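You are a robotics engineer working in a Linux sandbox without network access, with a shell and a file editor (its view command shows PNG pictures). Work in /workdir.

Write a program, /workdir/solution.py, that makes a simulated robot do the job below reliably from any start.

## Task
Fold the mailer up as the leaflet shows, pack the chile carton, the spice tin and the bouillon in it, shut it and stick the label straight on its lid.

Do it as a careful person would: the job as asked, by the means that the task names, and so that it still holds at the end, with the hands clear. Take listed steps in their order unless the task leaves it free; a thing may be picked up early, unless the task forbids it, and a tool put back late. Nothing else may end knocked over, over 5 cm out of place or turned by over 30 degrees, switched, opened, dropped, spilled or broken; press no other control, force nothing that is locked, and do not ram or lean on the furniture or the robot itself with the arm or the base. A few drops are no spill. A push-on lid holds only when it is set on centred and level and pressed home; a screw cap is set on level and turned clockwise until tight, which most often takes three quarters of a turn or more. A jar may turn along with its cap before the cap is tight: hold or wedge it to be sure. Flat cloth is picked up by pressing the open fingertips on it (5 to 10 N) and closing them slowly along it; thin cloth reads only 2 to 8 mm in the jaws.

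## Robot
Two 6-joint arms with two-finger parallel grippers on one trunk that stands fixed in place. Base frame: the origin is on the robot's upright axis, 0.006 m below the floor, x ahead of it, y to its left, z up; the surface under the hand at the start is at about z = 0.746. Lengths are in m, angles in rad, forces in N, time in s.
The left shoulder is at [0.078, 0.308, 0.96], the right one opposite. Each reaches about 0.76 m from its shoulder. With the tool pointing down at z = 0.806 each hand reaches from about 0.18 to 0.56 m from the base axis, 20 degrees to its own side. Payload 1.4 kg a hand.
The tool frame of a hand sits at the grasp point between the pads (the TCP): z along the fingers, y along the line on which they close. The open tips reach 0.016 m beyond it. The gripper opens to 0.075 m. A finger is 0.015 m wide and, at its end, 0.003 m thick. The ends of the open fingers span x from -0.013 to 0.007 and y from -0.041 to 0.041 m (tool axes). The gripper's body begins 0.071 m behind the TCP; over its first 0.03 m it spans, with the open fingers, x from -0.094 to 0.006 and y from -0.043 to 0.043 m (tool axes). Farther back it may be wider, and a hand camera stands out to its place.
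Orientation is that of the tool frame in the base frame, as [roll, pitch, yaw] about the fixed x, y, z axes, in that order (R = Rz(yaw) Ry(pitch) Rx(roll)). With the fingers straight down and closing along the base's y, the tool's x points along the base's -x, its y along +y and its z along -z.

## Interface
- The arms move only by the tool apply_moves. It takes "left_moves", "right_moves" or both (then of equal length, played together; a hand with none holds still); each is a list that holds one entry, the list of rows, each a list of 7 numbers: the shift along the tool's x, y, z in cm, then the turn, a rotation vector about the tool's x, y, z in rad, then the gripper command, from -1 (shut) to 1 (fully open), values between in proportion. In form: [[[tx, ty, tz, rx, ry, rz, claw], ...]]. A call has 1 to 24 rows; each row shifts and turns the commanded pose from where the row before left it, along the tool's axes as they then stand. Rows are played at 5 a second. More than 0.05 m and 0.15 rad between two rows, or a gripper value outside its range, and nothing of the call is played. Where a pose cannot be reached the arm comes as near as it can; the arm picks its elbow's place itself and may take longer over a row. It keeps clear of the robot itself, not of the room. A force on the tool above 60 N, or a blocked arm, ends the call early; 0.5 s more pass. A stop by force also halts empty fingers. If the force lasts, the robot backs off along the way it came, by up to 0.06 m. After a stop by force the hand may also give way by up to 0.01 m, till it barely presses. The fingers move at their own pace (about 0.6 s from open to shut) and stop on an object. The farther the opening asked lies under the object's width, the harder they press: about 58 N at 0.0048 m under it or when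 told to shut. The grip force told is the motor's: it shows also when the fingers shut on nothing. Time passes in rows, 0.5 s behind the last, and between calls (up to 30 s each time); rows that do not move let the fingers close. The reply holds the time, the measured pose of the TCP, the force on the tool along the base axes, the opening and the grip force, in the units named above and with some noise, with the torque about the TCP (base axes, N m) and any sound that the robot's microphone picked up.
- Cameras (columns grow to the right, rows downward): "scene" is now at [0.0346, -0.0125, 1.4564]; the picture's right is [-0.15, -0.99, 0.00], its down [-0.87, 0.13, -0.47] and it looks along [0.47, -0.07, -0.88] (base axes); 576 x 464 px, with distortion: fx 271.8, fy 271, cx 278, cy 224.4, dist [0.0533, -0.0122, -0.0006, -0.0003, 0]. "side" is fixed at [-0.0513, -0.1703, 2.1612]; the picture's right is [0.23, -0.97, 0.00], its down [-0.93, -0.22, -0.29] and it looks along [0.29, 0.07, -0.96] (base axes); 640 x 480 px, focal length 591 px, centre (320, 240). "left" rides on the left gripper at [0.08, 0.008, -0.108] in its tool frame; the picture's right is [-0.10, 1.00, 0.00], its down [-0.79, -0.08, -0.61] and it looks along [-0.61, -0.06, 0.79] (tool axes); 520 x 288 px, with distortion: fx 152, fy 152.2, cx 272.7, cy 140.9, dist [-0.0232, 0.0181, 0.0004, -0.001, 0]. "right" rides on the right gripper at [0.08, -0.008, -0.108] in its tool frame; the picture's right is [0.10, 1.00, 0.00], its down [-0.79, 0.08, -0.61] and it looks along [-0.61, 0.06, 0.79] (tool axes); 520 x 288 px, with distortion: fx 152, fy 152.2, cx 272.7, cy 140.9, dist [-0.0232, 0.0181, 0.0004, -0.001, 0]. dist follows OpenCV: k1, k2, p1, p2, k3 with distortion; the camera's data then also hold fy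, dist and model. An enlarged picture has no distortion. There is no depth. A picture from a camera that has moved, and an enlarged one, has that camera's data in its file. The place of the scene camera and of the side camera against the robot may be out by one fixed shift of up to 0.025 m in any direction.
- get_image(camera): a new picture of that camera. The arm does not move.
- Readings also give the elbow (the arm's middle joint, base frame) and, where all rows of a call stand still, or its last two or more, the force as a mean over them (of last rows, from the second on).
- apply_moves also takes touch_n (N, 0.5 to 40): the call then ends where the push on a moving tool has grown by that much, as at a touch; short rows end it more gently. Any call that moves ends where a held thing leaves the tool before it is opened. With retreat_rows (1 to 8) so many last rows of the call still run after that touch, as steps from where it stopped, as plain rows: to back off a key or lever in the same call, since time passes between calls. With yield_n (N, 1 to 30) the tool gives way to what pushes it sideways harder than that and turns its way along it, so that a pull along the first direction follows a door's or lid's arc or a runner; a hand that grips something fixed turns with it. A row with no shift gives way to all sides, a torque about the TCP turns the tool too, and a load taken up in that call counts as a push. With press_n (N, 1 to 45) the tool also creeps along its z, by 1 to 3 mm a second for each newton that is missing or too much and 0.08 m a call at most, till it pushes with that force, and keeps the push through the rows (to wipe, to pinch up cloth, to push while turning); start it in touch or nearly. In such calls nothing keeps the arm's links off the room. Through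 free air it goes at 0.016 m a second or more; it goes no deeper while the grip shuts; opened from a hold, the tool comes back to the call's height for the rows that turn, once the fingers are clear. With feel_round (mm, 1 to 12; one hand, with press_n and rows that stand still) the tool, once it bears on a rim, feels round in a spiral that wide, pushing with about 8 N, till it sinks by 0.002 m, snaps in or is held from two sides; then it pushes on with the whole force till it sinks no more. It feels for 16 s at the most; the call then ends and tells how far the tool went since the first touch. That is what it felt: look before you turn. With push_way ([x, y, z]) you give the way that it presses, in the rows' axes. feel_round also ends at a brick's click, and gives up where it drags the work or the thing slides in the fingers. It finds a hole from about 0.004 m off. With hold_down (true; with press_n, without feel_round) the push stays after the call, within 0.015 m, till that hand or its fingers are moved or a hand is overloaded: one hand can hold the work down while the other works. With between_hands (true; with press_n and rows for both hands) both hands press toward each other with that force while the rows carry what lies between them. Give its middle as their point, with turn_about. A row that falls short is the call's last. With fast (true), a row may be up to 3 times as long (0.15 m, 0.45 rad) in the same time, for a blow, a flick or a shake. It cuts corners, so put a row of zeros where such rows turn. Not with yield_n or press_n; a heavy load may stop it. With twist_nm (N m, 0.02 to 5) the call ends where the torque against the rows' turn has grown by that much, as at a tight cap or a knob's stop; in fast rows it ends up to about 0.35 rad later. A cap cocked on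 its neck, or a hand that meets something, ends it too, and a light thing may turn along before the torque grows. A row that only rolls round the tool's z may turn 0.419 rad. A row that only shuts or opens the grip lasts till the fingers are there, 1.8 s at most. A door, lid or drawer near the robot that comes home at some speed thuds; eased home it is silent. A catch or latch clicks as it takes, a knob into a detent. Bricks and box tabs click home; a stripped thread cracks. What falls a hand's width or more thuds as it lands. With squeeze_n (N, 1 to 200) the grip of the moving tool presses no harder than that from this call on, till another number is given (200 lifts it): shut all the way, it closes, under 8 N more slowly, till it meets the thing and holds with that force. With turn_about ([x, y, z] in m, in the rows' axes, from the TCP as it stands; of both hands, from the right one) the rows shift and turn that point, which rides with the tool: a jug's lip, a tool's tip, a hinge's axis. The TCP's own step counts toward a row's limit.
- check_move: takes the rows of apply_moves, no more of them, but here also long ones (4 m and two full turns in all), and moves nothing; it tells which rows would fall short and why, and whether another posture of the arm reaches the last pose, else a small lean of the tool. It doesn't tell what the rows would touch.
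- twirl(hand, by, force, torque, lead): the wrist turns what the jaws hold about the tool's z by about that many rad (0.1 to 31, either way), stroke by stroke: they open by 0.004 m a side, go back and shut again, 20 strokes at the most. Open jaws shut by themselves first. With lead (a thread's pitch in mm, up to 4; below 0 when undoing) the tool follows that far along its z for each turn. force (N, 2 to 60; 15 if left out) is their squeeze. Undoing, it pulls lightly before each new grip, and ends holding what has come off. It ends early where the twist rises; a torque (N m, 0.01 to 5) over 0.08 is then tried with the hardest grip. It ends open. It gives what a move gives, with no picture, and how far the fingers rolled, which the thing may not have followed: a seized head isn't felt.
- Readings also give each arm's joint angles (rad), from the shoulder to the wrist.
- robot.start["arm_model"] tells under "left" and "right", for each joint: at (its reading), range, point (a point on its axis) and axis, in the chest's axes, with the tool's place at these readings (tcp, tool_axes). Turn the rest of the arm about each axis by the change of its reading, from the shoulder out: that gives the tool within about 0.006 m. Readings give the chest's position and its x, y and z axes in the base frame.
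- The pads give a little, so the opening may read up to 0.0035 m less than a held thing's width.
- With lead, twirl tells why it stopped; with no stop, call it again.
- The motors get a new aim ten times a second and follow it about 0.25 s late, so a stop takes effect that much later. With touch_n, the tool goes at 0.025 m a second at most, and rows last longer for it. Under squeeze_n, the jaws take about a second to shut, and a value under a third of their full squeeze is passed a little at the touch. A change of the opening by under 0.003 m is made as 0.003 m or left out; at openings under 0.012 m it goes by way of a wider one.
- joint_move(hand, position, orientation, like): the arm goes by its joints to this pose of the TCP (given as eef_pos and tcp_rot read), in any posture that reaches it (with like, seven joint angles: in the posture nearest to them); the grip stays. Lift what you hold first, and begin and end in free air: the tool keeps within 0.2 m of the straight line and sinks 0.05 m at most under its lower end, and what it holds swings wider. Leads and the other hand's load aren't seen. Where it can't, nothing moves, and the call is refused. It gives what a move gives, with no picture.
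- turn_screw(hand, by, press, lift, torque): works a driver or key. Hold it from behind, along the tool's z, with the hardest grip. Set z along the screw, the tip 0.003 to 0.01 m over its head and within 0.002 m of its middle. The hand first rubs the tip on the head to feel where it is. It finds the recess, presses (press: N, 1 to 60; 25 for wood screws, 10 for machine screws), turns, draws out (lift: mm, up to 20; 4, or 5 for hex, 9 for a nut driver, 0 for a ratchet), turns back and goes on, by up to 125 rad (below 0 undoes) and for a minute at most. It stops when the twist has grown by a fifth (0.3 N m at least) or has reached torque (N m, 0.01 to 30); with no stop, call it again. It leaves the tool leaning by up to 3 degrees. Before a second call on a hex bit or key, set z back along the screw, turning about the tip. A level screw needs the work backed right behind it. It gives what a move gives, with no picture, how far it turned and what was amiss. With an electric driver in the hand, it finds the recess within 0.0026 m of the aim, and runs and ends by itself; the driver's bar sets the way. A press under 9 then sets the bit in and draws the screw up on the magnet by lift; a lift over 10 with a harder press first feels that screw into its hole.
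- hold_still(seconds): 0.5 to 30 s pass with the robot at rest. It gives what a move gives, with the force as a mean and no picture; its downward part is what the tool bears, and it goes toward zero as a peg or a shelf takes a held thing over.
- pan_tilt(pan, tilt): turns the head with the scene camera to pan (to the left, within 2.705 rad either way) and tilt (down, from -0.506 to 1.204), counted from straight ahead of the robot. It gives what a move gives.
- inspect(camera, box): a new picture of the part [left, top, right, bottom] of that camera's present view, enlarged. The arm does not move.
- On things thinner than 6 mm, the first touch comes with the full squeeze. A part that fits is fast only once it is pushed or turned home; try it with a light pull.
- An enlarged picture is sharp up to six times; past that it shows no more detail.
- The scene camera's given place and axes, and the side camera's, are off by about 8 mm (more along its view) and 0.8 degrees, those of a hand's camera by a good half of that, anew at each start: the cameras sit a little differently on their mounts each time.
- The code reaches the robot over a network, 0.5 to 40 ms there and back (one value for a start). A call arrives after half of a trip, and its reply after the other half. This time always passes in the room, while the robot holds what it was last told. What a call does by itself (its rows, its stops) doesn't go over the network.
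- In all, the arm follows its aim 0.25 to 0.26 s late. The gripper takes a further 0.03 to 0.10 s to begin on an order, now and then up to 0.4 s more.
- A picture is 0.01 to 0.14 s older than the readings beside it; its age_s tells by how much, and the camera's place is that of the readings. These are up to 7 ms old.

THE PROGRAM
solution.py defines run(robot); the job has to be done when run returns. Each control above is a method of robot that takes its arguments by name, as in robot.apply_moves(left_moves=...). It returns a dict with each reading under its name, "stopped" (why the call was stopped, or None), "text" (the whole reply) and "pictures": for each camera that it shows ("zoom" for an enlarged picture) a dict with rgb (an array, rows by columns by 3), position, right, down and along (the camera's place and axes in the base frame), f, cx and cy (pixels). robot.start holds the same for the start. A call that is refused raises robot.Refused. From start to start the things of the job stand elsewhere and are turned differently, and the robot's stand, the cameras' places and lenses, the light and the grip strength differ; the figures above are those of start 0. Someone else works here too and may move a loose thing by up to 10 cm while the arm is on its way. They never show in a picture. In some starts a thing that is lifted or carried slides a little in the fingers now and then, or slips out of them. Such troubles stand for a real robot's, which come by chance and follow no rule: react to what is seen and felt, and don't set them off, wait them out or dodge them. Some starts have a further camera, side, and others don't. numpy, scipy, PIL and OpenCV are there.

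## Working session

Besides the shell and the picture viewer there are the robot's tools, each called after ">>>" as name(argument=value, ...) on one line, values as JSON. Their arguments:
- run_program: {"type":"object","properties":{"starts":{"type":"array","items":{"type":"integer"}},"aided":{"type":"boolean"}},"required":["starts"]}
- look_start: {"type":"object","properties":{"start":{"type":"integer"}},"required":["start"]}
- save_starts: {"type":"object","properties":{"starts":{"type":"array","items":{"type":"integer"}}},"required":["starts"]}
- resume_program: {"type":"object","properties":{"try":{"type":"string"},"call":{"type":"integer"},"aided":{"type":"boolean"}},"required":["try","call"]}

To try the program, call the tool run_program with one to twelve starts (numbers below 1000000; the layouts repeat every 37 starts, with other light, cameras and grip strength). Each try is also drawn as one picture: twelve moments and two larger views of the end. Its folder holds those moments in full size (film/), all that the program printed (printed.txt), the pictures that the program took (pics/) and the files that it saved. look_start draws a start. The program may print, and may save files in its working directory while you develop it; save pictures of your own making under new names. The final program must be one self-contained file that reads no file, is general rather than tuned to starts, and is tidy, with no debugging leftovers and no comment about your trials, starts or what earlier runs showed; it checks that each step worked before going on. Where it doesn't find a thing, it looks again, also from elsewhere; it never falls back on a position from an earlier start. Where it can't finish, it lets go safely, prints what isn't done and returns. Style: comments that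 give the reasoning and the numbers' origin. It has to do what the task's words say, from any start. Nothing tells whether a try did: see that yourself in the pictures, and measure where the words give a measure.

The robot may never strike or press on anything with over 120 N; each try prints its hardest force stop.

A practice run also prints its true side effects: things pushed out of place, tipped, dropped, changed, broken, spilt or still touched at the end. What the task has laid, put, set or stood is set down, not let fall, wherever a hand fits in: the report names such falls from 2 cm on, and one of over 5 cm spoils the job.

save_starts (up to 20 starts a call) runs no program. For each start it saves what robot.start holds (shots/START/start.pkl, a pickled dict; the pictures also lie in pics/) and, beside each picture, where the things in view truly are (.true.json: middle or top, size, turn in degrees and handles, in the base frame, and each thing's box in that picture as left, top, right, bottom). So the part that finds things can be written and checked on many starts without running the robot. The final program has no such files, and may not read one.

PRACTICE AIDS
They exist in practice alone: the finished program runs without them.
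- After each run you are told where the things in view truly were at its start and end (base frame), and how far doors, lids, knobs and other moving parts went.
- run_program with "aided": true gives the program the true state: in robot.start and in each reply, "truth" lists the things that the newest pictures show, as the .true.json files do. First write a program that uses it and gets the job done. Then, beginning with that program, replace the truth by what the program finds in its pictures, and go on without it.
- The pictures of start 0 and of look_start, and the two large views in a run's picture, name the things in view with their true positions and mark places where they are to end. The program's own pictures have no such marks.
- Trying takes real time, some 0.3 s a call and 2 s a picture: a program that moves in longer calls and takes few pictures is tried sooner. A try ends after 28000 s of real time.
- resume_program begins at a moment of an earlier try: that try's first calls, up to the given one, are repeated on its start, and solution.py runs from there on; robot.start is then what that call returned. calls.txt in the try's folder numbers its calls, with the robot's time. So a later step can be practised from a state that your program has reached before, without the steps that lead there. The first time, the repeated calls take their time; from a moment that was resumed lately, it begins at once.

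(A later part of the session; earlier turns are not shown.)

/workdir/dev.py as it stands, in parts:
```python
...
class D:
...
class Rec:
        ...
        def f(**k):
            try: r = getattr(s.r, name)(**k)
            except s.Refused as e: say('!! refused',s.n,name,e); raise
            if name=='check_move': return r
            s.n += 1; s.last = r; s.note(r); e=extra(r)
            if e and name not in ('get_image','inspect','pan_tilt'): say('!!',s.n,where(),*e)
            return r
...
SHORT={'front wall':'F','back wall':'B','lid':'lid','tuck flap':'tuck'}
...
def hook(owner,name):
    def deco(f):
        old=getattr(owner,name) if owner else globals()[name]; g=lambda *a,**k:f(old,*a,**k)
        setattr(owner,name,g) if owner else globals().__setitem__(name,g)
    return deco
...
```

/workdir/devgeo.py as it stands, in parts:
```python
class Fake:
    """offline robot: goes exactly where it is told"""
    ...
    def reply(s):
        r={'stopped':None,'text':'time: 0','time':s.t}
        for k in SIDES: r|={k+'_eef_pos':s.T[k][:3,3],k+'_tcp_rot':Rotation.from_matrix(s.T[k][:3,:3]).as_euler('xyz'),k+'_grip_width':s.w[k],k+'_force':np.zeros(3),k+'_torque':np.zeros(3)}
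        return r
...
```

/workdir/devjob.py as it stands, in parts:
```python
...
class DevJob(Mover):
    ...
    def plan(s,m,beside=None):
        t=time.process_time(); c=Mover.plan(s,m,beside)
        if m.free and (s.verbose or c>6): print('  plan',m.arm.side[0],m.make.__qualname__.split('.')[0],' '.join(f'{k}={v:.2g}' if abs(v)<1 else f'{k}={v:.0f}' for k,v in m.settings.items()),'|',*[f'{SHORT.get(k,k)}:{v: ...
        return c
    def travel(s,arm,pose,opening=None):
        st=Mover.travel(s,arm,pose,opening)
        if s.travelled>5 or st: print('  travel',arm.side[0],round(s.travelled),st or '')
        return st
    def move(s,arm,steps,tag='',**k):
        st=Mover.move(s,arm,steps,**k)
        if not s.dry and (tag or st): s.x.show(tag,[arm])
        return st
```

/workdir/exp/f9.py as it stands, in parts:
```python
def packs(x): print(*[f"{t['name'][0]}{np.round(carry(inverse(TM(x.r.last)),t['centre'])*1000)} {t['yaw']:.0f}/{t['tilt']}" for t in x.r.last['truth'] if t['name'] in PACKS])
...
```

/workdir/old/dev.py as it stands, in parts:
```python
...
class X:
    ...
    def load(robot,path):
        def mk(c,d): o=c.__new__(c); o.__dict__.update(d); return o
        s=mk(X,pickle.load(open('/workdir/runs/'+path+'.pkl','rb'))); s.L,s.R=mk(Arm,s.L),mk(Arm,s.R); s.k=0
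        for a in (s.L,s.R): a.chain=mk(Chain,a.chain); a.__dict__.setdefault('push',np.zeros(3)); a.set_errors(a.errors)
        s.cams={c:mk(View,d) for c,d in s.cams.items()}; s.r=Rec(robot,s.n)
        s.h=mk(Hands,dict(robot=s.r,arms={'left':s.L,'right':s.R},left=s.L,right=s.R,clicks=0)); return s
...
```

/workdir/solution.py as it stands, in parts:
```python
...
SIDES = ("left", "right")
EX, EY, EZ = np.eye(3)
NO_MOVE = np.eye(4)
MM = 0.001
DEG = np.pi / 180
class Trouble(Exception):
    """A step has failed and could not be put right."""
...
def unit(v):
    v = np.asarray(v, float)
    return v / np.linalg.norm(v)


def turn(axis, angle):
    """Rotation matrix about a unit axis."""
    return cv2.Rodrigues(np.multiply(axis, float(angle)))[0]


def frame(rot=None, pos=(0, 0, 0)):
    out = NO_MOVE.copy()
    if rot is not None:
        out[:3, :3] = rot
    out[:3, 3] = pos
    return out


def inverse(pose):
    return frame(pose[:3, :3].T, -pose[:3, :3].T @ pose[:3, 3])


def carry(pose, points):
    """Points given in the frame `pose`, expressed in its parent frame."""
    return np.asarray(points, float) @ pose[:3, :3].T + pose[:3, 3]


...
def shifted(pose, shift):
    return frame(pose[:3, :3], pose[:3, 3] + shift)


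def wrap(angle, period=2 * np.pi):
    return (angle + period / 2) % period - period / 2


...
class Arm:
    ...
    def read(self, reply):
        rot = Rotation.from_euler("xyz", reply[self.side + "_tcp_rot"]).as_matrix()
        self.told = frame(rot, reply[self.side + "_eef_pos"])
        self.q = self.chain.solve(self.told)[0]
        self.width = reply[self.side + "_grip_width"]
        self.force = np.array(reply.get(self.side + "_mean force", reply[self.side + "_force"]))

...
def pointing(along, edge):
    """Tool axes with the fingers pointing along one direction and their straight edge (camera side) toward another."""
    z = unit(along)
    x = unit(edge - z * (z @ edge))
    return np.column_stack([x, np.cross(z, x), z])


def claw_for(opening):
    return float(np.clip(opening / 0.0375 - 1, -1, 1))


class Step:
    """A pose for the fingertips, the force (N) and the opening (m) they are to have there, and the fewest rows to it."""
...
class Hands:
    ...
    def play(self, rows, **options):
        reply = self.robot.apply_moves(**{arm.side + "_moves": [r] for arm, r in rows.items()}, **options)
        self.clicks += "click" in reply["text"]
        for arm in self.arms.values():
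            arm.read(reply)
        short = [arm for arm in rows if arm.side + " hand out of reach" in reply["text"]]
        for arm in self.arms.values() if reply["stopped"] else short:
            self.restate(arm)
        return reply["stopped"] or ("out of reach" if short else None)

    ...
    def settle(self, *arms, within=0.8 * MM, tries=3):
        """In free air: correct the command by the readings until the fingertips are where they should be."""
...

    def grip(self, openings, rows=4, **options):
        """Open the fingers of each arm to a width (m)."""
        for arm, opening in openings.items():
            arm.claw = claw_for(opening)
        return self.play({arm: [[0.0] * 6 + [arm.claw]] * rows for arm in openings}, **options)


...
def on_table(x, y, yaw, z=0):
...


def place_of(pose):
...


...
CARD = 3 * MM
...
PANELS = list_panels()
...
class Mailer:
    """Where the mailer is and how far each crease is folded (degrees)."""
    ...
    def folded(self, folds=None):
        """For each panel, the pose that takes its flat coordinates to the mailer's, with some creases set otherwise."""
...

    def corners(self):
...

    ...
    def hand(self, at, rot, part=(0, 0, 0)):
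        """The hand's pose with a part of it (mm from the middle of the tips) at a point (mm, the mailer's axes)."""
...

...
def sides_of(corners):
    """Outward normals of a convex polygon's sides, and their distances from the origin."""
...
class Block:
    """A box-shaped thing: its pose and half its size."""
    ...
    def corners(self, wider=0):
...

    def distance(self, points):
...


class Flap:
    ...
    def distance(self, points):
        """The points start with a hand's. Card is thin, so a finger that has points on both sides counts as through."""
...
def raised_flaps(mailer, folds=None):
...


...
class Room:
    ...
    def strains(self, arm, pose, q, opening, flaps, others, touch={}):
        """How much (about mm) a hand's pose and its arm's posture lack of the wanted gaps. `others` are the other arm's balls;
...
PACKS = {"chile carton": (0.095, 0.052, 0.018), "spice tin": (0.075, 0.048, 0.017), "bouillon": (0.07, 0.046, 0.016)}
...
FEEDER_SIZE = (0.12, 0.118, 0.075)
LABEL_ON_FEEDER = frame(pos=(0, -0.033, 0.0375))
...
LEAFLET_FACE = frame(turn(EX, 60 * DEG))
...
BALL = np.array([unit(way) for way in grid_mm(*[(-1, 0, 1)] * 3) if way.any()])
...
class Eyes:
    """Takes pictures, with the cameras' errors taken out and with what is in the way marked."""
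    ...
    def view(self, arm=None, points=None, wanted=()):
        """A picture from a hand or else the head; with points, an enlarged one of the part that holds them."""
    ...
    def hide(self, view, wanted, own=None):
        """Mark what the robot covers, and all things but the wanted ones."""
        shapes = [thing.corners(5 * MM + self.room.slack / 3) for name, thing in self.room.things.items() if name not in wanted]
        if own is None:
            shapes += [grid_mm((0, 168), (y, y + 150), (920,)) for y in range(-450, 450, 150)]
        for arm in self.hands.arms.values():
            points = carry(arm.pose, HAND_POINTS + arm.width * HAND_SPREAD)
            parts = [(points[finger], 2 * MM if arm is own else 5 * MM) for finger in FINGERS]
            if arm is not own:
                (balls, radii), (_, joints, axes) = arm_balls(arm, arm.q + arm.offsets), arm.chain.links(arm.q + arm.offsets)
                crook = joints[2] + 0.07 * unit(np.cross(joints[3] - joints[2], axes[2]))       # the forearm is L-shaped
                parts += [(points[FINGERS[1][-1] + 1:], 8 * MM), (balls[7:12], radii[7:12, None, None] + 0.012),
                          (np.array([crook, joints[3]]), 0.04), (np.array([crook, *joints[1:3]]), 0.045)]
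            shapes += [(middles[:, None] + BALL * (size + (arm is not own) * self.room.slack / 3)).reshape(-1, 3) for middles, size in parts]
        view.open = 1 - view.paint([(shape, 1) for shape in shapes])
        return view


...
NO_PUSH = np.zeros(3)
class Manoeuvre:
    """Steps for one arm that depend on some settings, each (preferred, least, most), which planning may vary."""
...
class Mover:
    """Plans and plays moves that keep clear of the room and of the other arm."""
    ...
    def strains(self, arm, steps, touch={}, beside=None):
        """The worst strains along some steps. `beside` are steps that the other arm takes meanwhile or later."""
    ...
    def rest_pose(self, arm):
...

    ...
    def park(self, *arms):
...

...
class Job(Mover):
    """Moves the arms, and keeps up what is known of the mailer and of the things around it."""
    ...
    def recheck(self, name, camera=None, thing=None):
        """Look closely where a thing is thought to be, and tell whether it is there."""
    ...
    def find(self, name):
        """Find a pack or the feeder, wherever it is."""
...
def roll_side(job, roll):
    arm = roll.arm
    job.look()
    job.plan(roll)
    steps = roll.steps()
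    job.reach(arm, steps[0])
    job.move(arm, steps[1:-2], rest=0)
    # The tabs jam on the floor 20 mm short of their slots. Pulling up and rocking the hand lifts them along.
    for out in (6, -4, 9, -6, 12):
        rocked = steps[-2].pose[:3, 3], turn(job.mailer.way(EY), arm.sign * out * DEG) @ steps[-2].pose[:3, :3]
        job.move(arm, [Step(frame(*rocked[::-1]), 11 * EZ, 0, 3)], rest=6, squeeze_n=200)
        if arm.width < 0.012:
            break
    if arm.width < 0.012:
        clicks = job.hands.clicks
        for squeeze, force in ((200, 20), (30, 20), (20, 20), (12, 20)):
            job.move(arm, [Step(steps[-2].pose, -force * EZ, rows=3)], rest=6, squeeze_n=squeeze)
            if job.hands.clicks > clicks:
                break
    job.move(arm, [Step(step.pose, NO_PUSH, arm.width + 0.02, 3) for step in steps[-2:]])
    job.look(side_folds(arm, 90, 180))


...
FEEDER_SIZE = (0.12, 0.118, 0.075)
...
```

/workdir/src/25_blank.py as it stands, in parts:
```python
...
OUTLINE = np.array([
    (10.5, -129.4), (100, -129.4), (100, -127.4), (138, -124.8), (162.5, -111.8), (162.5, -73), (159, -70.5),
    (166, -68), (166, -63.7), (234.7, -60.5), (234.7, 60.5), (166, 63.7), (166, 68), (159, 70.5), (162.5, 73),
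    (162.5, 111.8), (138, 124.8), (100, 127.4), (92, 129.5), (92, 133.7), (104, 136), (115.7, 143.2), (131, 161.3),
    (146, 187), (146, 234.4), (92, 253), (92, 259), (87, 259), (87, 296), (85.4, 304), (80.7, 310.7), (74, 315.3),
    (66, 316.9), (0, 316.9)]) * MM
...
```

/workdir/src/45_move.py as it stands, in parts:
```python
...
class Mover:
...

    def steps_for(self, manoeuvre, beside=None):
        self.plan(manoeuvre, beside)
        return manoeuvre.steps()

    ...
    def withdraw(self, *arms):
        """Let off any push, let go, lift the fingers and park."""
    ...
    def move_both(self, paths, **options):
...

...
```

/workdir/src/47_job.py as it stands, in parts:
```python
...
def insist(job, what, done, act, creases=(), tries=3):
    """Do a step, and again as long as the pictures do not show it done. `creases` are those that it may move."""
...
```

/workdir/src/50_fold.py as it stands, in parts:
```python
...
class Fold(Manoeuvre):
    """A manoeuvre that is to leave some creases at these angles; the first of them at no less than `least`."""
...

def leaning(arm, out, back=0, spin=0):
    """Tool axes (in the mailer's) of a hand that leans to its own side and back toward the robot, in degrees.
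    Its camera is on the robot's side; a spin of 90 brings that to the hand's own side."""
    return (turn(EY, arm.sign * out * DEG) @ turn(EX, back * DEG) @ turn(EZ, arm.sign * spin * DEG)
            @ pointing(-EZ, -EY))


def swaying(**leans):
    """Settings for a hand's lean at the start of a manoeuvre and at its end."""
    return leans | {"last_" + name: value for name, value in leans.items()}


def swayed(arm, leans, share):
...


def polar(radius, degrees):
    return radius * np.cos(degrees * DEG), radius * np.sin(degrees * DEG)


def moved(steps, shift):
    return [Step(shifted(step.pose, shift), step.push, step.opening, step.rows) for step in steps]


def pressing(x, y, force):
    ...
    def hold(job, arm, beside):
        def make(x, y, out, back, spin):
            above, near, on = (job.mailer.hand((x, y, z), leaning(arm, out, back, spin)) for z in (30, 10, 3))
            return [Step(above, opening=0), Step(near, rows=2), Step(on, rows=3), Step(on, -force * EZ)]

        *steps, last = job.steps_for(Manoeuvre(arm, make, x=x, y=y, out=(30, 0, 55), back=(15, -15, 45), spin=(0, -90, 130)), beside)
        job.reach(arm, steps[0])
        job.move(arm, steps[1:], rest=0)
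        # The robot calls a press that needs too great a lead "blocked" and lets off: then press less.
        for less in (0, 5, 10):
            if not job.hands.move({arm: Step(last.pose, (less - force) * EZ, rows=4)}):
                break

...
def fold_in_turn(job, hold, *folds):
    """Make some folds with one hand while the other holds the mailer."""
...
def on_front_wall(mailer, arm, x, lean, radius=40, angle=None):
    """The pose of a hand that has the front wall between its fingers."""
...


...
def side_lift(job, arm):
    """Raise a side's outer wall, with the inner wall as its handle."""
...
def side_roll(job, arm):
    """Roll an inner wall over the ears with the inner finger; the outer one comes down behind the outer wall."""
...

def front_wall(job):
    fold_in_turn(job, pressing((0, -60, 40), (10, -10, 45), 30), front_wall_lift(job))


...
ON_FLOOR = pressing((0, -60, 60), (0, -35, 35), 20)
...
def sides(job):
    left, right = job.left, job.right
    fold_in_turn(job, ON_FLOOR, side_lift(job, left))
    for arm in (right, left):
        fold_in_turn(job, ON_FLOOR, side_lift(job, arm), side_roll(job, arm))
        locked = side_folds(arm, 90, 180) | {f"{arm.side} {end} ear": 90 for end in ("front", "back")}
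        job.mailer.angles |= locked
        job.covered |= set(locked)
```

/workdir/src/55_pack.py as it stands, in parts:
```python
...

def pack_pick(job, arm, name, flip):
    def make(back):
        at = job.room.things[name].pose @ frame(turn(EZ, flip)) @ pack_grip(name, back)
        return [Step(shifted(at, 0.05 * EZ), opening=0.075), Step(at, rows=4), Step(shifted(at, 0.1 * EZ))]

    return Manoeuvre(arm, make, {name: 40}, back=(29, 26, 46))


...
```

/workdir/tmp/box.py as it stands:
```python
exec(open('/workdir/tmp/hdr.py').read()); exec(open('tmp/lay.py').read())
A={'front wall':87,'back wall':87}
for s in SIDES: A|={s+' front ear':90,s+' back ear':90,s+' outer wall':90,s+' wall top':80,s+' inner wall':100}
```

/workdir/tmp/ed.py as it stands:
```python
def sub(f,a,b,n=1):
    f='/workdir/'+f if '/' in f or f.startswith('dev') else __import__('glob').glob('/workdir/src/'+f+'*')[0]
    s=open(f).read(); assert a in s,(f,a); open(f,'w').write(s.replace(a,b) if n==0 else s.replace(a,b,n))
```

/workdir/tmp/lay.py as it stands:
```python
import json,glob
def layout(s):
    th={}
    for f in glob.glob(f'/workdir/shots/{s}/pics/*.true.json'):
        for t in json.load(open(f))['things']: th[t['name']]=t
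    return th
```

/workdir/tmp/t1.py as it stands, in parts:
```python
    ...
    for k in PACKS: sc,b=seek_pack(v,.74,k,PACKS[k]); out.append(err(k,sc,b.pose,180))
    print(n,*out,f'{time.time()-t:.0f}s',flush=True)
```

```bash
cd /workdir && python3 - <<'E'
exec(open('/workdir/tmp/ed.py').read())
sub('15','self.clicks += "click" in reply["text"]','self.clicks += reply["text"].count("click")')
sub('50','''def front_wall(job):''','''def press_tabs_home(job, arm):
    def make(out, spin):
        above, on = (job.mailer.hand((arm.sign * 98, 0, z), leaning(arm, out, 0, spin)) for z in (90, 66))
        return [Step(above, opening=0.03), Step(on, rows=4), *Step(on, -22 * EZ, rows=4).held(1), Step(on, NO_PUSH, rows=3), Step(above)]

    job.perform(Manoeuvre(arm, make, dict.fromkeys(PANELS, 10), out=(0, -10, 20), spin=(90, 75, 105)))


def front_wall(job):''')
sub('50','''        fold_in_turn(job, ON_FLOOR, side_lift(job, arm), side_roll(job, arm))
''','''        clicks = job.hands.clicks
        fold_in_turn(job, ON_FLOOR, side_lift(job, arm), side_roll(job, arm))
        if job.hands.clicks < clicks + 2:       # one for each tab
            press_tabs_home(job, arm)
''')
sub('45','''    def grip(self''','''    def perform(self, manoeuvre):
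        first, *steps = self.steps_for(manoeuvre)
        self.reach(manoeuvre.arm, first)
        self.move(manoeuvre.arm, steps, rest=0)
        self.park(manoeuvre.arm)

    def grip(self''')
sub('40','''range(-450, 450, 150)]
''','''range(-450, 450, 150)]
            shapes += [carry(inverse(flap.back), PANELS[flap.name][3]) for flap in raised_flaps(self.room.mailer) if wanted]
''')
E
rm src/55_pack.py
cat > src/49_packs.py <<'E'
# -------------------------------------------------------- handling the packs

def pack_grip(pack, back, skew=0):
    """The hand's pose in a pack's frame: it leans back along the pack, with the fingertips 8 mm over the table."""
    return frame(turn(EZ, skew * DEG) @ turn(EY, back * DEG) @ pointing(-EZ, EX), (0, 0, max(8 * MM - pack.half[2], pack.half[2] - 0.02)))


def pack_picks(job, name, back):
    """The ways to pick up a pack, the easiest first, and that one's strain. Closing fingers turn it if they come a little askew."""
    pack = job.room.things[name]

    def pick(arm, end):
        def make(back, skew):
            at = pack.pose @ pack_grip(pack, back, end + skew)
            return [Step(shifted(at, 0.045 * EZ), opening=0.075), Step(at, rows=4), Step(shifted(at, 0.025 * EZ), rows=3)]

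        return Manoeuvre(arm, make, {name: 40}, back=back, skew=(0, -18, 18))

    picks = sorted(((job.plan(way), way) for way in [pick(arm, end) for arm in (job.left, job.right) for end in (0, 180)]), key=lambda way: way[0])
    return picks[0]


def pick_up(job, name, pick):
    """Take a pack, and give the hand's pose against it."""
    arm, pack = pick.arm, job.room.things[name]
    above, at, lifted = pick.steps()
    job.travel(arm, above.pose, above.opening, rest=2)
    job.hands.settle(arm, within=1.5 * MM)
    if not job.recheck(name, arm) or np.abs(job.room.things[name].corners() - pack.corners()).max() > 0.01:
        raise Trouble(f"the {name} has moved")
    job.move(arm, [at])
    job.grip(arm, 9)
    if abs(arm.width - 2 * pack.half[1]) > 0.008:
        raise Trouble(f"the fingers have missed the {name}")
    job.move(arm, [lifted])
    del job.room.things[name]
    return pack_grip(pack, pick.settings["back"])


def hull_depth(points, hull):
    """How far the point that is least inside lies within the convex hull of others, seen from above."""
    normals, offsets = sides_of(cv2.convexHull(np.float32(hull)[:, :2].copy())[:, 0])
    return (offsets - points[:, :2] @ normals.T).min()


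def free_spots(job, name, arm, keep_out):
    """Poses on the table for a pack from which an arm can pack it, the nearest first."""
    pack, spots = job.room.things[name], []
    others = np.vstack([keep_out, *(thing.corners(0.02) for other, thing in job.room.things.items() if other != name)])
    for heading in range(-50, 51, 10):
        for reach in np.arange(0.3, 0.56, 0.03):
            x, y = arm.chain.points[0, :2] + polar(reach, heading)
            spot = Block(on_table(x, y, (heading + 180) * DEG, job.room.table + pack.half[2]), 2 * pack.half)
            if hull_depth(spot.corners(), job.tabletop) > -0.01 and spot.distance(others * (1, 1, 0) + spot.pose[2, 3] * EZ).min() > 0.025:
                spots.append(spot.pose)
    return sorted(spots, key=lambda spot: np.linalg.norm(spot[:3, 3] - pack.pose[:3, 3]))


def shove(job, name):
    """Push a pack that no hand can take toward the middle of a hand's reach, with the shut fingers."""
    pack = job.room.things[name]

    def push(arm):
        radial = (pack.pose[:3, 3] - arm.chain.points[0]) * (1, 1, 0)
        wanted = 0.38 * unit(unit(radial) + 0.5 * EX) - radial
        # Pushed square on the middle of a side, it goes straight.
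        way, half = max(((sign * pack.pose[:3, i], pack.half[i]) for i in (0, 1) for sign in (1, -1)), key=lambda side: side[0] @ wanted)

        def make(out, back, spin):
            rot, behind = turn(EZ, -np.pi / 2) @ leaning(arm, out, back, spin), pack.pose[:3, 3] - half * way + (0.009 - pack.half[2]) * EZ
            return [Step(frame(rot, behind + along * way + up * EZ), None, 0, rows) for along, up, rows in (
                (-0.03, 0.04, 1), (-0.03, 0, 4), (0.06, 0, 12), (0.04, 0.04, 3))]

        return Manoeuvre(arm, make, {name: 200}, out=(0, -60, 60), back=(0, -50, 62), spin=(0, -120, 120))

    job.perform(min((push(arm) for arm in (job.left, job.right)), key=job.plan))


def set_aside(job, name, keep_out):
    """Move a pack to where it is clear of some points and handy for packing; or at least toward that."""
    pack = job.room.things[name]
    strain, pick = pack_picks(job, name, (15, -30, 45))
    if strain > 12:
        return shove(job, name)
    arm, grip = pick.arm, pack_grip(pack, pick.settings["back"])
    ways = (spot @ frame(turn(EZ, end)) @ grip for spot in free_spots(job, name, arm, keep_out) for end in (0, np.pi))
    down = next((pose for pose in ways if sum(job.strains(arm, [Step(pose, opening=0.075)], {name: 200}).values()) < 3), None)
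    if down is None:
        raise Trouble(f"there is no free place for the {name}")
    pick_up(job, name, pick)
    job.travel(arm, shifted(down, 0.025 * EZ))
    job.move(arm, [Step(shifted(down, -MM * EZ), rows=5)])
    job.room.things[name] = Block(down @ inverse(grip), 2 * pack.half)
    job.withdraw(arm)


# Where each pack is to lie (mm along the mailer's x): side by side, a fingertip apart, and 10 mm clear of where
# the lid's wings come down.
PACK_PLACES = {"chile carton": -53, "spice tin": 2, "bouillon": 56}


def pack_lowering(job, arm, name, size, grip):
    def make(lean):
        def at(x, z):
            """The fingers are thick at the height of the rim: beside a wall they lean away from it."""
            tilt = -np.sign(x) * lean * DEG
            middle = (x * MM, 3 * MM, z * MM + (CARD + size[2] + size[1] * abs(tilt)) / 2)
            return job.mailer.pose @ frame(turn(EY, tilt) @ turn(EZ, -np.pi / 2), middle) @ grip

        x = PACK_PLACES[name]
        aside = 9 * (abs(x) < 20)
        return [Step(at(0.5 * x + aside, 80)), Step(at(0.9 * x + aside, 24)), Step(at(x + aside, 3), rows=3),
                Step(at(x, -1), rows=3), Step(at(x, -1), opening=size[1] + 0.005, rows=3),
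                Step(at(0.9 * x, 24), rows=3), Step(at(0.5 * x, 90))]

    return Manoeuvre(arm, make, dict.fromkeys(PACKS, 60), lean=(0, 0, 16))


def put_in(job, name):
    # The hand leans back, or the fingers' slanting edge would meet the open lid.
    strain, pick = pack_picks(job, name, (29, 26, 46))
    if strain > 12:
        return set_aside(job, name, (job.mailer.corners()[:, None] + 0.04 * BALL).reshape(-1, 3))
    arm, size = pick.arm, 2 * job.room.things[name].half
    grip = pick_up(job, name, pick)
    job.move(arm, [Step(shifted(arm.goal, 0.065 * EZ))], rest=0)
    job.travel(arm, job.steps_for(pack_lowering(job, arm, name, size, grip))[0].pose, rest=2)
    # It may have slid between the fingers on the way.
    match, held = fit_pack(job.eyes.view(arm), name, Block(arm.pose @ inverse(grip), size), free=(0, 4))
    if match > 0.7:
        grip = shifted(grip, -(grip @ inverse(arm.pose) @ held)[0, 3] * EX)
    steps = job.steps_for(pack_lowering(job, arm, name, size, grip))
    job.move(arm, steps[:2])
    job.hands.settle(arm, within=1.5 * MM)
    job.move(arm, steps[2:4])
    job.move(arm, steps[4:5])
    arm.holding, job.room.things[name] = False, Block(steps[3].pose @ inverse(grip), size)
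    job.room.things[name].pose[:3, :3] = turn(EZ, place_of(job.mailer.pose)[2] - np.pi / 2)
    job.move(arm, steps[5:], rest=0)


def is_packed(job, name):
    """Whether a pack lies on the floor, clear of the lid's wings and of its tuck flap."""
    job.find(name)
    x, y, _ = carry(inverse(job.mailer.pose), job.room.things[name].corners()).T / MM
    return np.abs(x).max() < 88 and -62 < y.min() and y.max() < 68 and abs(x.mean() - PACK_PLACES[name]) < 15


def packing(job):
    for name in PACKS:
        insist(job, f"pack the {name}", lambda: is_packed(job, name), lambda: put_in(job, name), tries=7)


E
python3 - <<'E'
exec(open('/workdir/tmp/ed.py').read())
s=open('/workdir/src/50_fold.py').read()
a=s.index('def leaning('); b=s.index('def swaying('); lean=s[a:b]; s=s[:a]+s[b:]
a=s.index('def polar('); b=s.index('def moved('); pol=s[a:b]; s=s[:a]+s[b:]
open('/workdir/src/50_fold.py','w').write(s)
sub('10','def wrap(',pol+'def wrap(')
sub('15','def claw_for(',lean+'def claw_for(')
sub('49','''    """The ways to pick up a pack, the easiest first, and that one's strain.''','''    """The easiest way to pick up a pack: its strain and the manoeuvre.''')
sub('49','''    picks = sorted(((job.plan(way), way) for way in [pick(arm, end) for arm in (job.left, job.right) for end in (0, 180)]), key=lambda way: way[0])
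    return picks[0]
''','''    return job.easiest(pick(arm, end) for arm in (job.left, job.right) for end in (0, 180))
''')
sub('49','job.perform(min((push(arm) for arm in (job.left, job.right)), key=job.plan))','job.perform(job.easiest(push(arm) for arm in (job.left, job.right))[1])')
sub('49','pack_picks(','pack_pick(',0)
sub('45','''    def steps_for(''','''    def easiest(self, manoeuvres):
        return min(((self.plan(manoeuvre), manoeuvre) for manoeuvre in manoeuvres), key=lambda planned: planned[0])

    def steps_for(''')
E
cat > src/60_lid.py <<'E'
# ------------------------------------------------------------------- the lid

def by_front_wall(job, arm, beside):
    """A way to hold the packed box."""
    def make(x, lean):
        above, on = (on_front_wall(job.mailer, arm, x, lean, radius) for radius in (85, 36))
        return [Step(above, opening=0.03), Step(on), Step(on, -15 * EZ, 0.003)]

    above, on, down = job.steps_for(Manoeuvre(arm, make, {"front wall": 50}, x=(25, 0, 55), lean=(20, 0, 38)), beside)
    job.reach(arm, above)
    job.move(arm, [on], rest=0)
    job.grip(arm, 35)
    job.move(arm, [Step(arm.pose, down.push, rows=3)])


def wing_push(job, arm):
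    """Push a wing round low down, where the lid gives least. It is to rest just short of square: the side wall
    guides it in from there, but farther in it would come down on the packs."""
    mailer, name = job.mailer, arm.side + " lid wing"

    def make(**leans):
        def behind(angle, load=0.0, off=0):
            folds = {name: angle, "lid": mailer.angles["lid"] + 15 * load * np.cos(angle * DEG)}
            wing = mailer.folded(folds)[name]
            at = carry(wing, np.array([arm.sign * 132, 188, -6]) * MM) / MM
            return Step(mailer.hand(at, swayed(arm, leans, angle / 160), (0, 0, off)), mailer.way(3 * load * wing[:3, 2]), 0,
                        folds=folds | {name: max(angle, now)})

        now = mailer.angles[name]
        *pushes, last = (behind(angle, 1) for angle in np.linspace(now + 15, min(150 + 8 * fold.tries, 168), 7))
        return [behind(now - 25, off=45), behind(now - 25), *pushes, *last.held(8), behind(125, 0.4), behind(75), behind(70, off=45)]

    fold = Fold(arm, make, {name: 12}, {name: 87}, 80, **swaying(out=(55, 20, 85), back=(0, -25, 45), spin=(0, -90, 130)))
    return fold


def flap_turn(job, arm):
    """Take the tuck flap between the fingers and turn it: a push would fold the lid instead. Resting at about
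    63 degrees, it will press on the front wall from within and so hold the lid shut."""
    mailer = job.mailer

    def make(x, lean, give):
        def at(angle, off=0, load=0, **more):
            folds = {"tuck flap": angle, "lid": mailer.angles["lid"] - give * load}
            rot = turn(EZ, -arm.sign * lean * DEG) @ pointing(-EY, arm.sign * EX)
            pose = mailer.pose @ mailer.folded(folds)["tuck flap"] @ frame(rot, np.array([arm.sign * x, 291, 0]) * MM)
            return Step(pose @ frame(pos=-off * MM * EZ), mailer.way((2.2 + give / 13) * load * EY), folds=folds, **more)

        now = mailer.angles["tuck flap"]
        *turning, last = (at(angle, load=1, opening=0) for angle in np.linspace(now + 30, 115 + 6 * fold.tries, 4))
        return [at(now, 55, opening=0.06), at(now), *turning, *last.held(5), at(64), at(64, opening=0.04, rows=4), at(64, 55)]

    def play(job, arm, steps):
        job.move(arm, steps[:1])
        job.grip(arm, 30)
        job.move(arm, steps[1:])
        arm.holding = False

    fold = Fold(arm, make, {"tuck flap": 70}, {"tuck flap": 63}, 52, play, x=(55, 0, 62), lean=(70, 30, 90), give=(10, 0, 20))
    return fold


def lid_flaps(job):
    turning = job.easiest(flap_turn(job, arm) for arm in (job.right, job.left))[1]
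    fold_in_turn(job, by_front_wall, turning, wing_push(job, turning.arm))
    fold_in_turn(job, by_front_wall, wing_push(job, job.other(turning.arm)))


def flap_guide(job, arm):
    """Bring the lid down with a fingertip on the tuck flap, bending that on the way so that it passes behind the front wall."""
    mailer = job.mailer

    def make(x, **leans):
        def on(lid, flap, lid_moment=0.31, off=0):
            folds = {"lid": lid, "tuck flap": flap}
            panel = mailer.folded(folds)["tuck flap"]
            at = carry(panel, np.array([arm.sign * x, 259 + 38, -3 - off]) * MM) / MM
            # The push that balances both creases (N m); the flap's takes 0.008 a degree.
            square = 0.008 * (flap - rest) / 0.038 * (off == 0)
            along = (lid_moment - square * (0.038 + polar(0.1295, flap)[0])) / polar(0.1295, flap)[1]
            return Step(mailer.hand(at, swayed(arm, leans, lid / 55)), mailer.way(panel[:3, :3] @ (0, along, square)), 0, 2, folds)

        now, rest = min(mailer.angles["lid"], 50), mailer.angles["tuck flap"]
        falling = [on(lid, rest + more, moment) for lid, more, moment in ((15, 4, 0.15), (30, 10, 0.31), (42, 13, 0.31), (52, 15, 0.31)) if lid > now]
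        return [on(now, rest, 0, 25), on(now, rest, 0), *falling,
                on(56, 90, 0.15), on(60, 102, 0.07), on(67, 104, 0.07), on(73, 104, 0.07), on(73, 104, 0, 25)]

    return Manoeuvre(arm, make, {"tuck flap": 12, "front wall": 12}, x=(0, -40, 40),
                     **swaying(out=(25, 0, 65), back=(20, 0, 45), spin=(80, -30, 130)))


def lid_hold(job, arm, x):
    """Press on the half-shut lid close by its crease, where that steadies the box but hardly moves the lid."""
    mailer = job.mailer

    def make(x, out, back, spin):
        def on(lid, force=0, off=0):
            at = carry(mailer.folded({"lid": lid})["lid"], np.array([x, 129.5 + 20, -3 - off]) * MM) / MM
            return Step(mailer.hand(at, leaning(arm, out, back, spin)), mailer.way((0, *polar(-force, lid + 5))), 0, 2, {"lid": lid})

        return [on(52, off=25), on(52), on(56, 8), on(60, 12), on(67, 12), on(73, 12), on(76, 18)]

    return Manoeuvre(arm, make, {"lid": 12, "back wall": 12}, x=(x, x - 50, x + 50), out=(30, 0, 60), back=(0, -20, 25), spin=(60, -60, 130))


def tuck_in(job):
    guide = job.easiest(flap_guide(job, arm) for arm in (job.right, job.left))[1]
    arm, other, steps = guide.arm, job.other(guide.arm), guide.steps()
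    holding = job.steps_for(lid_hold(job, other, arm.sign * guide.settings["x"]), [Step(step.pose) for step in steps[-6:]])
    job.reach(arm, steps[0])
    job.hands.settle(arm)
    for step in steps[1:-5]:
        job.move(arm, [step])
    job.reach(other, holding[0])
    job.move(other, holding[1:2])
    for step, hold in zip(steps[-5:], holding[2:]):
        job.move_both({arm: [step], other: [hold]})
    job.mailer.angles |= {"lid": 70, "tuck flap": 100}
    job.park(arm)


def press_lid_home(job):
    def press(arm):
        def make(out, back, spin):
            above, on, down, off = (job.mailer.hand(at, leaning(arm, out, back, spin)) for at in (
                (0, -42, 140), (0, -48, 85), (0, -50, 65), (0, -50, 120)))
            return [Step(above, opening=0), Step(on, -4 * EZ, rows=8, folds={"lid": 82}), Step(down, rows=6, folds={"lid": 92}),
                    *Step(down, -11 * EZ, rows=3, folds={"lid": 92}).held(8), Step(down, NO_PUSH, rows=3, folds={"lid": 92}), Step(off, rows=5)]

        return Manoeuvre(arm, make, dict.fromkeys(PANELS, 15), out=(10, 0, 40), back=(5, -10, 30), spin=(20, -60, 130))

    job.perform(job.easiest(press(arm) for arm in (job.left, job.right))[1])
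    job.mailer.angles |= {"lid": 91, "tuck flap": 90}


def shutting(job):
    def slope():
        return job.mailer.angles["back wall"] + job.mailer.angles["lid"]

    insist(job, "tuck in the flap", lambda: slope() > 148 and job.mailer.angles["tuck flap"] > 85, lambda: tuck_in(job), ["lid", "tuck flap"])
    job.covered |= {"tuck flap", "left lid wing", "right lid wing"}
    job.mailer.angles |= {"left lid wing": 90, "right lid wing": 90}
    insist(job, "shut the lid", lambda: slope() > 175, lambda: press_lid_home(job), ["lid"])


E
cat > src/65_label.py <<'E'
# ----------------------------------------------------------------- the label

LABEL_PLACE = (10, 2)       # its middle on the lid (mm), from the leaflet's view from above
LID_TOP = 65


def lid_frame(mailer):
    """The mailer's frame as the shut lid has it: the back wall may lean a little."""
    return mailer.pose @ mailer.folded()["lid"] @ inverse(mailer.folded({"back wall": 90, "lid": 90})["lid"])


def label_transfer(job, arm, camera):
    """Take the label by its overhang, peel it off, set its far edge on the lid, and swing the rest down about that.
    The hand comes from the label's front, or slanting from a side; `camera` tells on which side its camera is."""
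    label, lid = job.room.things["label feeder"].pose @ LABEL_ON_FEEDER, lid_frame(job.mailer)

    def make(slant, bend, low):
        def taking(share, opening, clear=0):
            """Near the robot the hand cannot come level: then the lower finger bends the overhang up to meet the other."""
            run, rise = polar(36, share * bend)
            edge = frame(turn(EX, -bend * DEG), np.array([0, -14 - run - clear, rise + clear / 4]) * MM)
            return Step(label @ edge @ frame(pos=opening / 2 * EZ) @ grip, None, opening, 3)

        def laying(pitch, chord, up=0):
            run, rise = polar(86, chord)
            tip = np.array([LABEL_PLACE[0], LABEL_PLACE[1] + 50 - run, LID_TOP + rise + up]) * MM
            return Step(lid @ frame(turn(EX, -pitch * DEG), tip) @ frame(pos=-0.013 * EY) @ grip, rows=4)

        grip = frame(turn(EZ, slant * DEG) @ pointing(EY, camera * EX), np.array([slant / 6, 13 - abs(slant) / 18, 0]) * MM)
        opened = laying(low, 7).pose @ inverse(grip) @ frame(pos=0.008 * EZ) @ grip
        return [taking(0, 0.056, 30), taking(-0.1, 0.056, 2), taking(0.5, 0.045), taking(0.9, 0.025), taking(1, 0),
                Step(shifted(taking(1, 0).pose, 0.11 * EZ), rows=12),
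                laying(62, 70, 25), laying(62, 70), laying((62 + low) / 2, 50), laying(low, 28), laying(low, 7),
                Step(opened, opening=0.018, rows=3), Step(shifted(opened, job.mailer.way((0, -0.045, 0.01))), rows=5)]

    return Manoeuvre(arm, make, {"label feeder": 0, "lid": 10}, slant=(0, *sorted((-25 * camera, 80 * camera))), bend=(20, 10, 70), low=(32, 28, 62))


def label_pin(job, arm):
    """Hold the laid label down, or it would come off with the finger that its glue has touched."""
    def make(x, out, back, spin):
        above, on = (Mailer(lid_frame(job.mailer)).hand((LABEL_PLACE[0] + arm.sign * x, LABEL_PLACE[1] + 36, LID_TOP + z),
                                                        leaning(arm, out, back, spin)) for z in (25, 1))
        return [Step(above, opening=0), Step(on, rows=4), Step(on, -9 * EZ, rows=3)]

    return Manoeuvre(arm, make, {"lid": 30}, x=(10, 0, 25), out=(40, 10, 65), back=(0, -20, 20), spin=(40, -60, 130))


def label_dabbing(job, arm):
    """Press the label on all along with both fingertips."""
    def make(back):
        steps = []
        for y in np.linspace(43, -43, 7):
            above, on = (Mailer(lid_frame(job.mailer)).hand((LABEL_PLACE[0], LABEL_PLACE[1] + y, LID_TOP + z), leaning(arm, 0, back)) for z in (9, 0))
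            steps += [Step(above, rows=2), Step(on, rows=2), *Step(on, -10 * EZ, rows=3).held(0.8), Step(above, NO_PUSH, rows=3)]
        return [Step(shifted(steps[0].pose, 0.03 * EZ), opening=0.036), *steps]

    return Manoeuvre(arm, make, {"lid": 30}, back=(3, 0, 20))


def bring_label(job):
    job.find("label feeder")
    feeder = job.room.things["label feeder"]
    transfer = job.easiest(label_transfer(job, arm, camera) for arm in (job.right, job.left) for camera in (1, -1))[1]
    arm, other, steps = transfer.arm, job.other(transfer.arm), transfer.steps()
    job.travel(arm, steps[0].pose, steps[0].opening, rest=2)
    job.hands.settle(arm)
    job.move(arm, steps[1:2])
    job.move(arm, steps[2:4])
    job.move(arm, steps[4:5], rest=5, squeeze_n=20)
    job.move(arm, steps[5:6])
    job.reach(arm, steps[6])
    job.hands.settle(arm)
    job.move(arm, steps[7:11])
    above, *pinning = job.steps_for(label_pin(job, other), steps[10:])
    job.reach(other, above)
    job.move(other, pinning)
    job.move(arm, steps[11:12])
    job.move(arm, steps[12:])
    job.park(arm)
    job.withdraw(other)


def labelling(job):
    bring_label(job)
    job.perform(job.easiest(label_dabbing(job, arm) for arm in (job.left, job.right))[1])


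E
cat > tmp/hdr.py <<'E'
import glob,os
os.chdir('/workdir'); os.environ['OMP_NUM_THREADS']=os.environ['OPENBLAS_NUM_THREADS']='1'
exec(compile(''.join(open(f).read() for f in sorted(glob.glob('src/[0-9]*.py'))+['dev.py','devgeo.py','tmp/lay.py']),'solution.py','exec'))
D.dry=True
LF={n:(T[0] if isinstance(T,tuple) else T) for n,T in (lambda L:L.items() if isinstance(L,dict) else enumerate(L))(pickle.load(open('tmp/leaflets.pkl','rb')))}
def _look(s,expected={}): s.mailer.angles|=expected
Job.look=_look; Job.find=lambda s,n:None; Job.recheck=lambda *a:True
Eyes.view=lambda *a,**k:None
def fit_pack(v,n,b,free=0): return 1,b.pose
BOX={'front wall':87,'back wall':87}
for s in SIDES: BOX|={s+' front ear':90,s+' back ear':90,s+' outer wall':90,s+' wall top':90,s+' inner wall':90}
def fake(pos=(.42,0),yaw=-90,angles=None,n=None):
    j=D.job=Job(Rec(Fake(31))); j.room.slack=0; z=.74
    if n is not None:
        L=layout(n); z=L['mailer']['centre'][2]
        if pos is None: pos,yaw=L['mailer']['centre'][:2],L['mailer']['yaw']
        P=lambda k:frame(turn(EZ,L[k]['yaw']*DEG),L[k]['centre'])
        j.room.things={k:Block(P(k),PACKS[k]) for k in PACKS}|{'label feeder':Block(P('label')@inverse(LABEL_ON_FEEDER),FEEDER_SIZE),'leaflet':Block(LF[n]@LEAFLET_FACE@frame(pos=(0,.15,-.04)),(.43,.31,.1))}
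    j.mailer.pose=on_table(*pos,yaw*DEG,z); j.mailer.angles|=angles or {}; j.room.table=z-.0015
    j.hands.move({a:Step(j.rest_pose(a),opening=0) for a in (j.left,j.right)},by_joints=True); return j
E
rm devjob.py tmp/box.py
cat > tmp/fmap.py <<'E'
exec(open('/workdir/tmp/hdr.py').read())
say=lambda *a,**k:None
W={}
@hook(Mover,'steps_for')
def _(old,s,m,beside=None):
    st=old(s,m,beside); W[m.make.__qualname__.split('.')[0]+'_'+m.arm.side[0]+str(len(W))]=s.strains(m.arm,st,m.touch,beside); return st
Mover.move_both=lambda s,p,**k:s.hands.move({a:[Step(st[-1].pose,*[next((getattr(x,f) for x in st[::-1] if getattr(x,f) is not None),None) for f in ('push','opening')])] for a,st in p.items()},by_joints=True,pace=1)
Mover.travel=lambda s,a,pose,opening=None,rest=0:s.move(a,[Step(pose,opening=opening)])
def stage(j,f):
    W.clear(); f(j); k=max(W,key=lambda k:sum(W[k].values())); return sum(W[k].values()),k,max(W[k],key=W[k].get)
def lower(j):
    for n,a in zip(PACKS,(j.left,j.left,j.right)): j.steps_for(pack_lowering(j,a,n,np.array(PACKS[n]),pack_grip(Block(NO_MOVE,PACKS[n]),29)))
def tuck(j):
    g=j.easiest(flap_guide(j,a) for a in (j.right,j.left))[1]; st=j.steps_for(g); j.steps_for(lid_hold(j,j.other(g.arm),g.arm.sign*g.settings['x']),[Step(s.pose) for s in st[-6:]])
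pl=eval(sys.argv[1])
for x,y,yaw in pl:
    t=time.time(); j=fake((x/100,y/100),yaw); j.work_place=j.mailer.pose
    r=[stage(j,f) for f in (front_wall,back_wall,ears,sides,lower,lid_flaps,tuck)]
    print(x,y,yaw,*[f'{c:.0f}'+(f'({k[:6]}{k.split("_")[-1]}:{SHORT.get(w,w).replace("pushing ","p")})' if c>12 else '') for c,k,w in r],f'{time.time()-t:.0f}s',flush=True)
E
timeout 500 python3 tmp/fmap.py "[(38,3,-90),(42,3,-90)]" 2>&1 | tail
```

```text
38 3 -90 0 4 6 6 0 1 0 49s
42 3 -90 0 4 5 7 0 0 0 36s
```

```bash
cd /workdir && (python3 tmp/fmap.py "[(x,y,-90) for x in (33,38) for y in (-16,-8,0,8,16)]+[(47,0,-90)]" > tmp/m1.txt 2>&1 &) ; (python3 tmp/fmap.py "[(43,y,-90) for y in (-16,-8,8,16)]+[(39,y,w) for y in (-12,0,12) for w in (-108,-72)]" > tmp/m2.txt 2>&1 &)
cat > tmp/draw.py <<'E'
def draw(j,extra=(),txt='',S=190):
    im=np.full((int(S*.9),int(S*1.4),3),255,np.uint8); px=lambda P:np.int32(np.c_[(.7-P[:,1])*S,(.98-P[:,0])*S])
    for T,c in [(j.mailer.pose,None),*extra]:
        o=np.pad(np.vstack([OUTLINE,OUTLINE[::-1]*(-1,1)]),((0,0),(0,1)))
        cv2.fillPoly(im,[px(carry(T,o))],(200,200,120)) if c is None else cv2.polylines(im,[px(carry(T,o))],True,c)
    for n,b in j.room.things.items(): cv2.fillConvexPoly(im,cv2.convexHull(px(b.corners())),{'c':(0,0,220),'s':(0,170,0),'b':(0,190,230),'l':(90,90,90) if 'feed' in n else (190,190,190)}[n[0]])
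    cv2.line(im,*map(tuple,px(np.array([[.16,.5],[.16,-.5]])).tolist()),(0,0,0)); cv2.putText(im,txt,(3,14),0,.45,(0,0,0)); im[0]=im[:,0]=0; return im
def sheet(ims,cols=5):
    ims=ims+[ims[0]*0]*(-len(ims)%cols); cv2.imwrite('/workdir/tmp/a.png',np.vstack([np.hstack(ims[k:k+cols]) for k in range(0,len(ims),cols)]))
E
python3 - <<'E'
exec(open('/workdir/tmp/hdr.py').read()); exec(open('tmp/draw.py').read())
sheet([draw(fake(None,n=n),[(on_table(.41,.02,-90*DEG),(255,0,0))],str(n),150) for n in range(37)],6)
E
```

```text
(no output)
```

View /workdir/tmp/a.png

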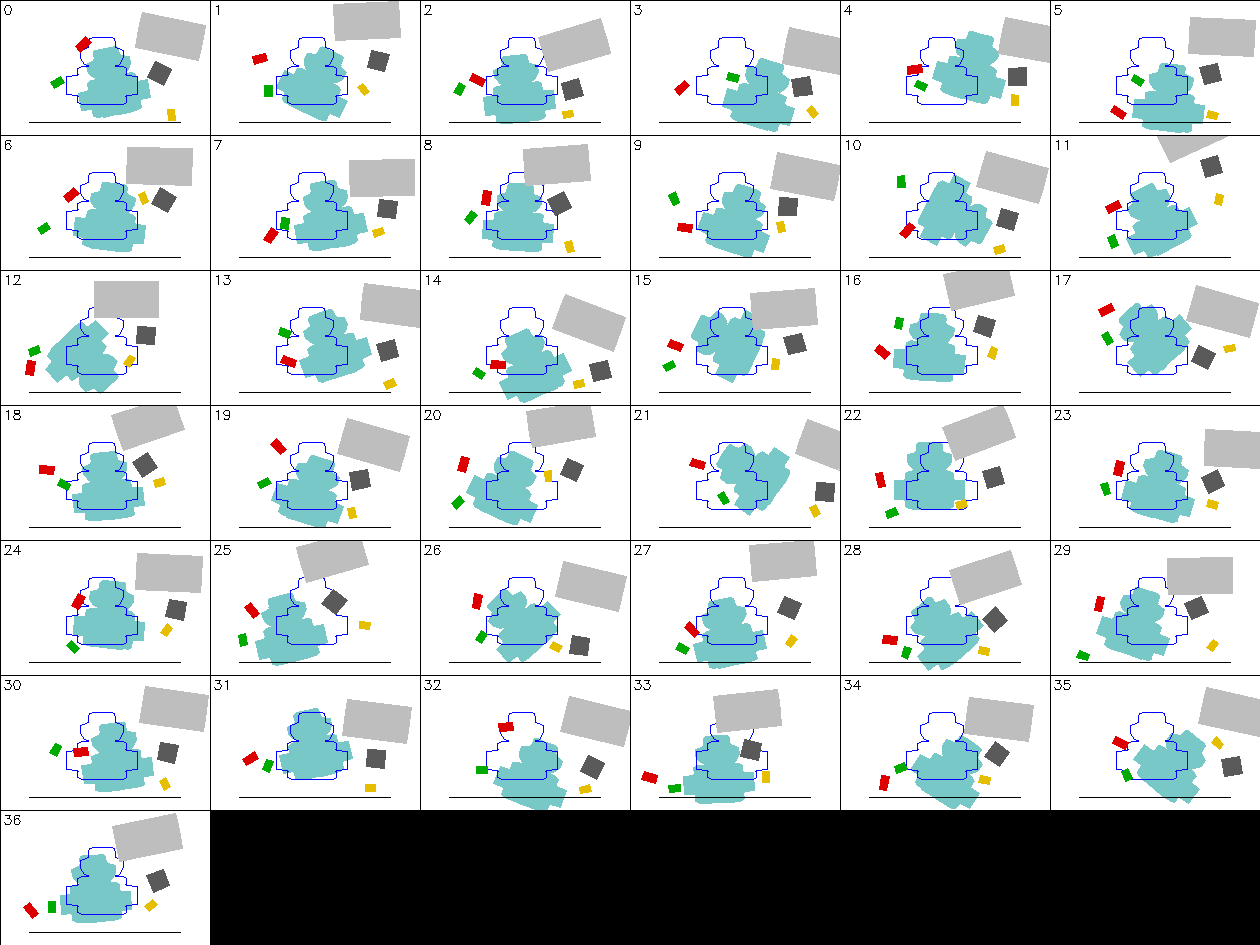

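```bash
cd /workdir && while pgrep -f fmap.py >/dev/null && [ $((i+=1)) -lt 110 ]; do sleep 5; done; cat tmp/m1.txt tmp/m2.txt
```

```text
33 -16 -90 57(front_r0:plate) 4 8 6 25(pack_ll0:plate) 4 10 106s
33 -8 -90 63(front_r0:plate) 4 7 7 11 13(flap_tl0:reach) 10 111s
33 0 -90 63(front_r2:plate) 6 6 6 11 26(flap_tr0:reach) 10 99s
33 8 -90 60(front_r2:plate) 16(lid_lil1:reach) 7 7 11 13(flap_tr0:reach) 10 106s
33 16 -90 55(front_r2:plate) 21(lid_lil1:reach) 7 12(pressil5:pplate) 24(pack_lr2:plate) 4 10 110s
43 -16 -90 0 4 6 0 93(pack_ll0:reach) 0 0 52s
43 -8 -90 0 4 5 8 0 0 0 42s
43 8 -90 0 4 5 8 0 0 0 42s
43 16 -90 0 10 5 0 87(pack_lr2:reach) 0 0 51s
39 -12 -108 0 89(lid_lil1:reach) 6 11 0 3 0 61s
39 -12 -72 0 4 8 5 33(pack_ll0:Li) 3 0 67s
39 0 -108 0 4 6 11 0 35(by_frol2:arm) 0 61s
39 0 -72 0 4 7 11 0 35(by_fror2:arm) 0 69s
39 12 -108 0 129(back_wl3:reach) 8 5 31(pack_lr2:Ri) 3 0 80s
```

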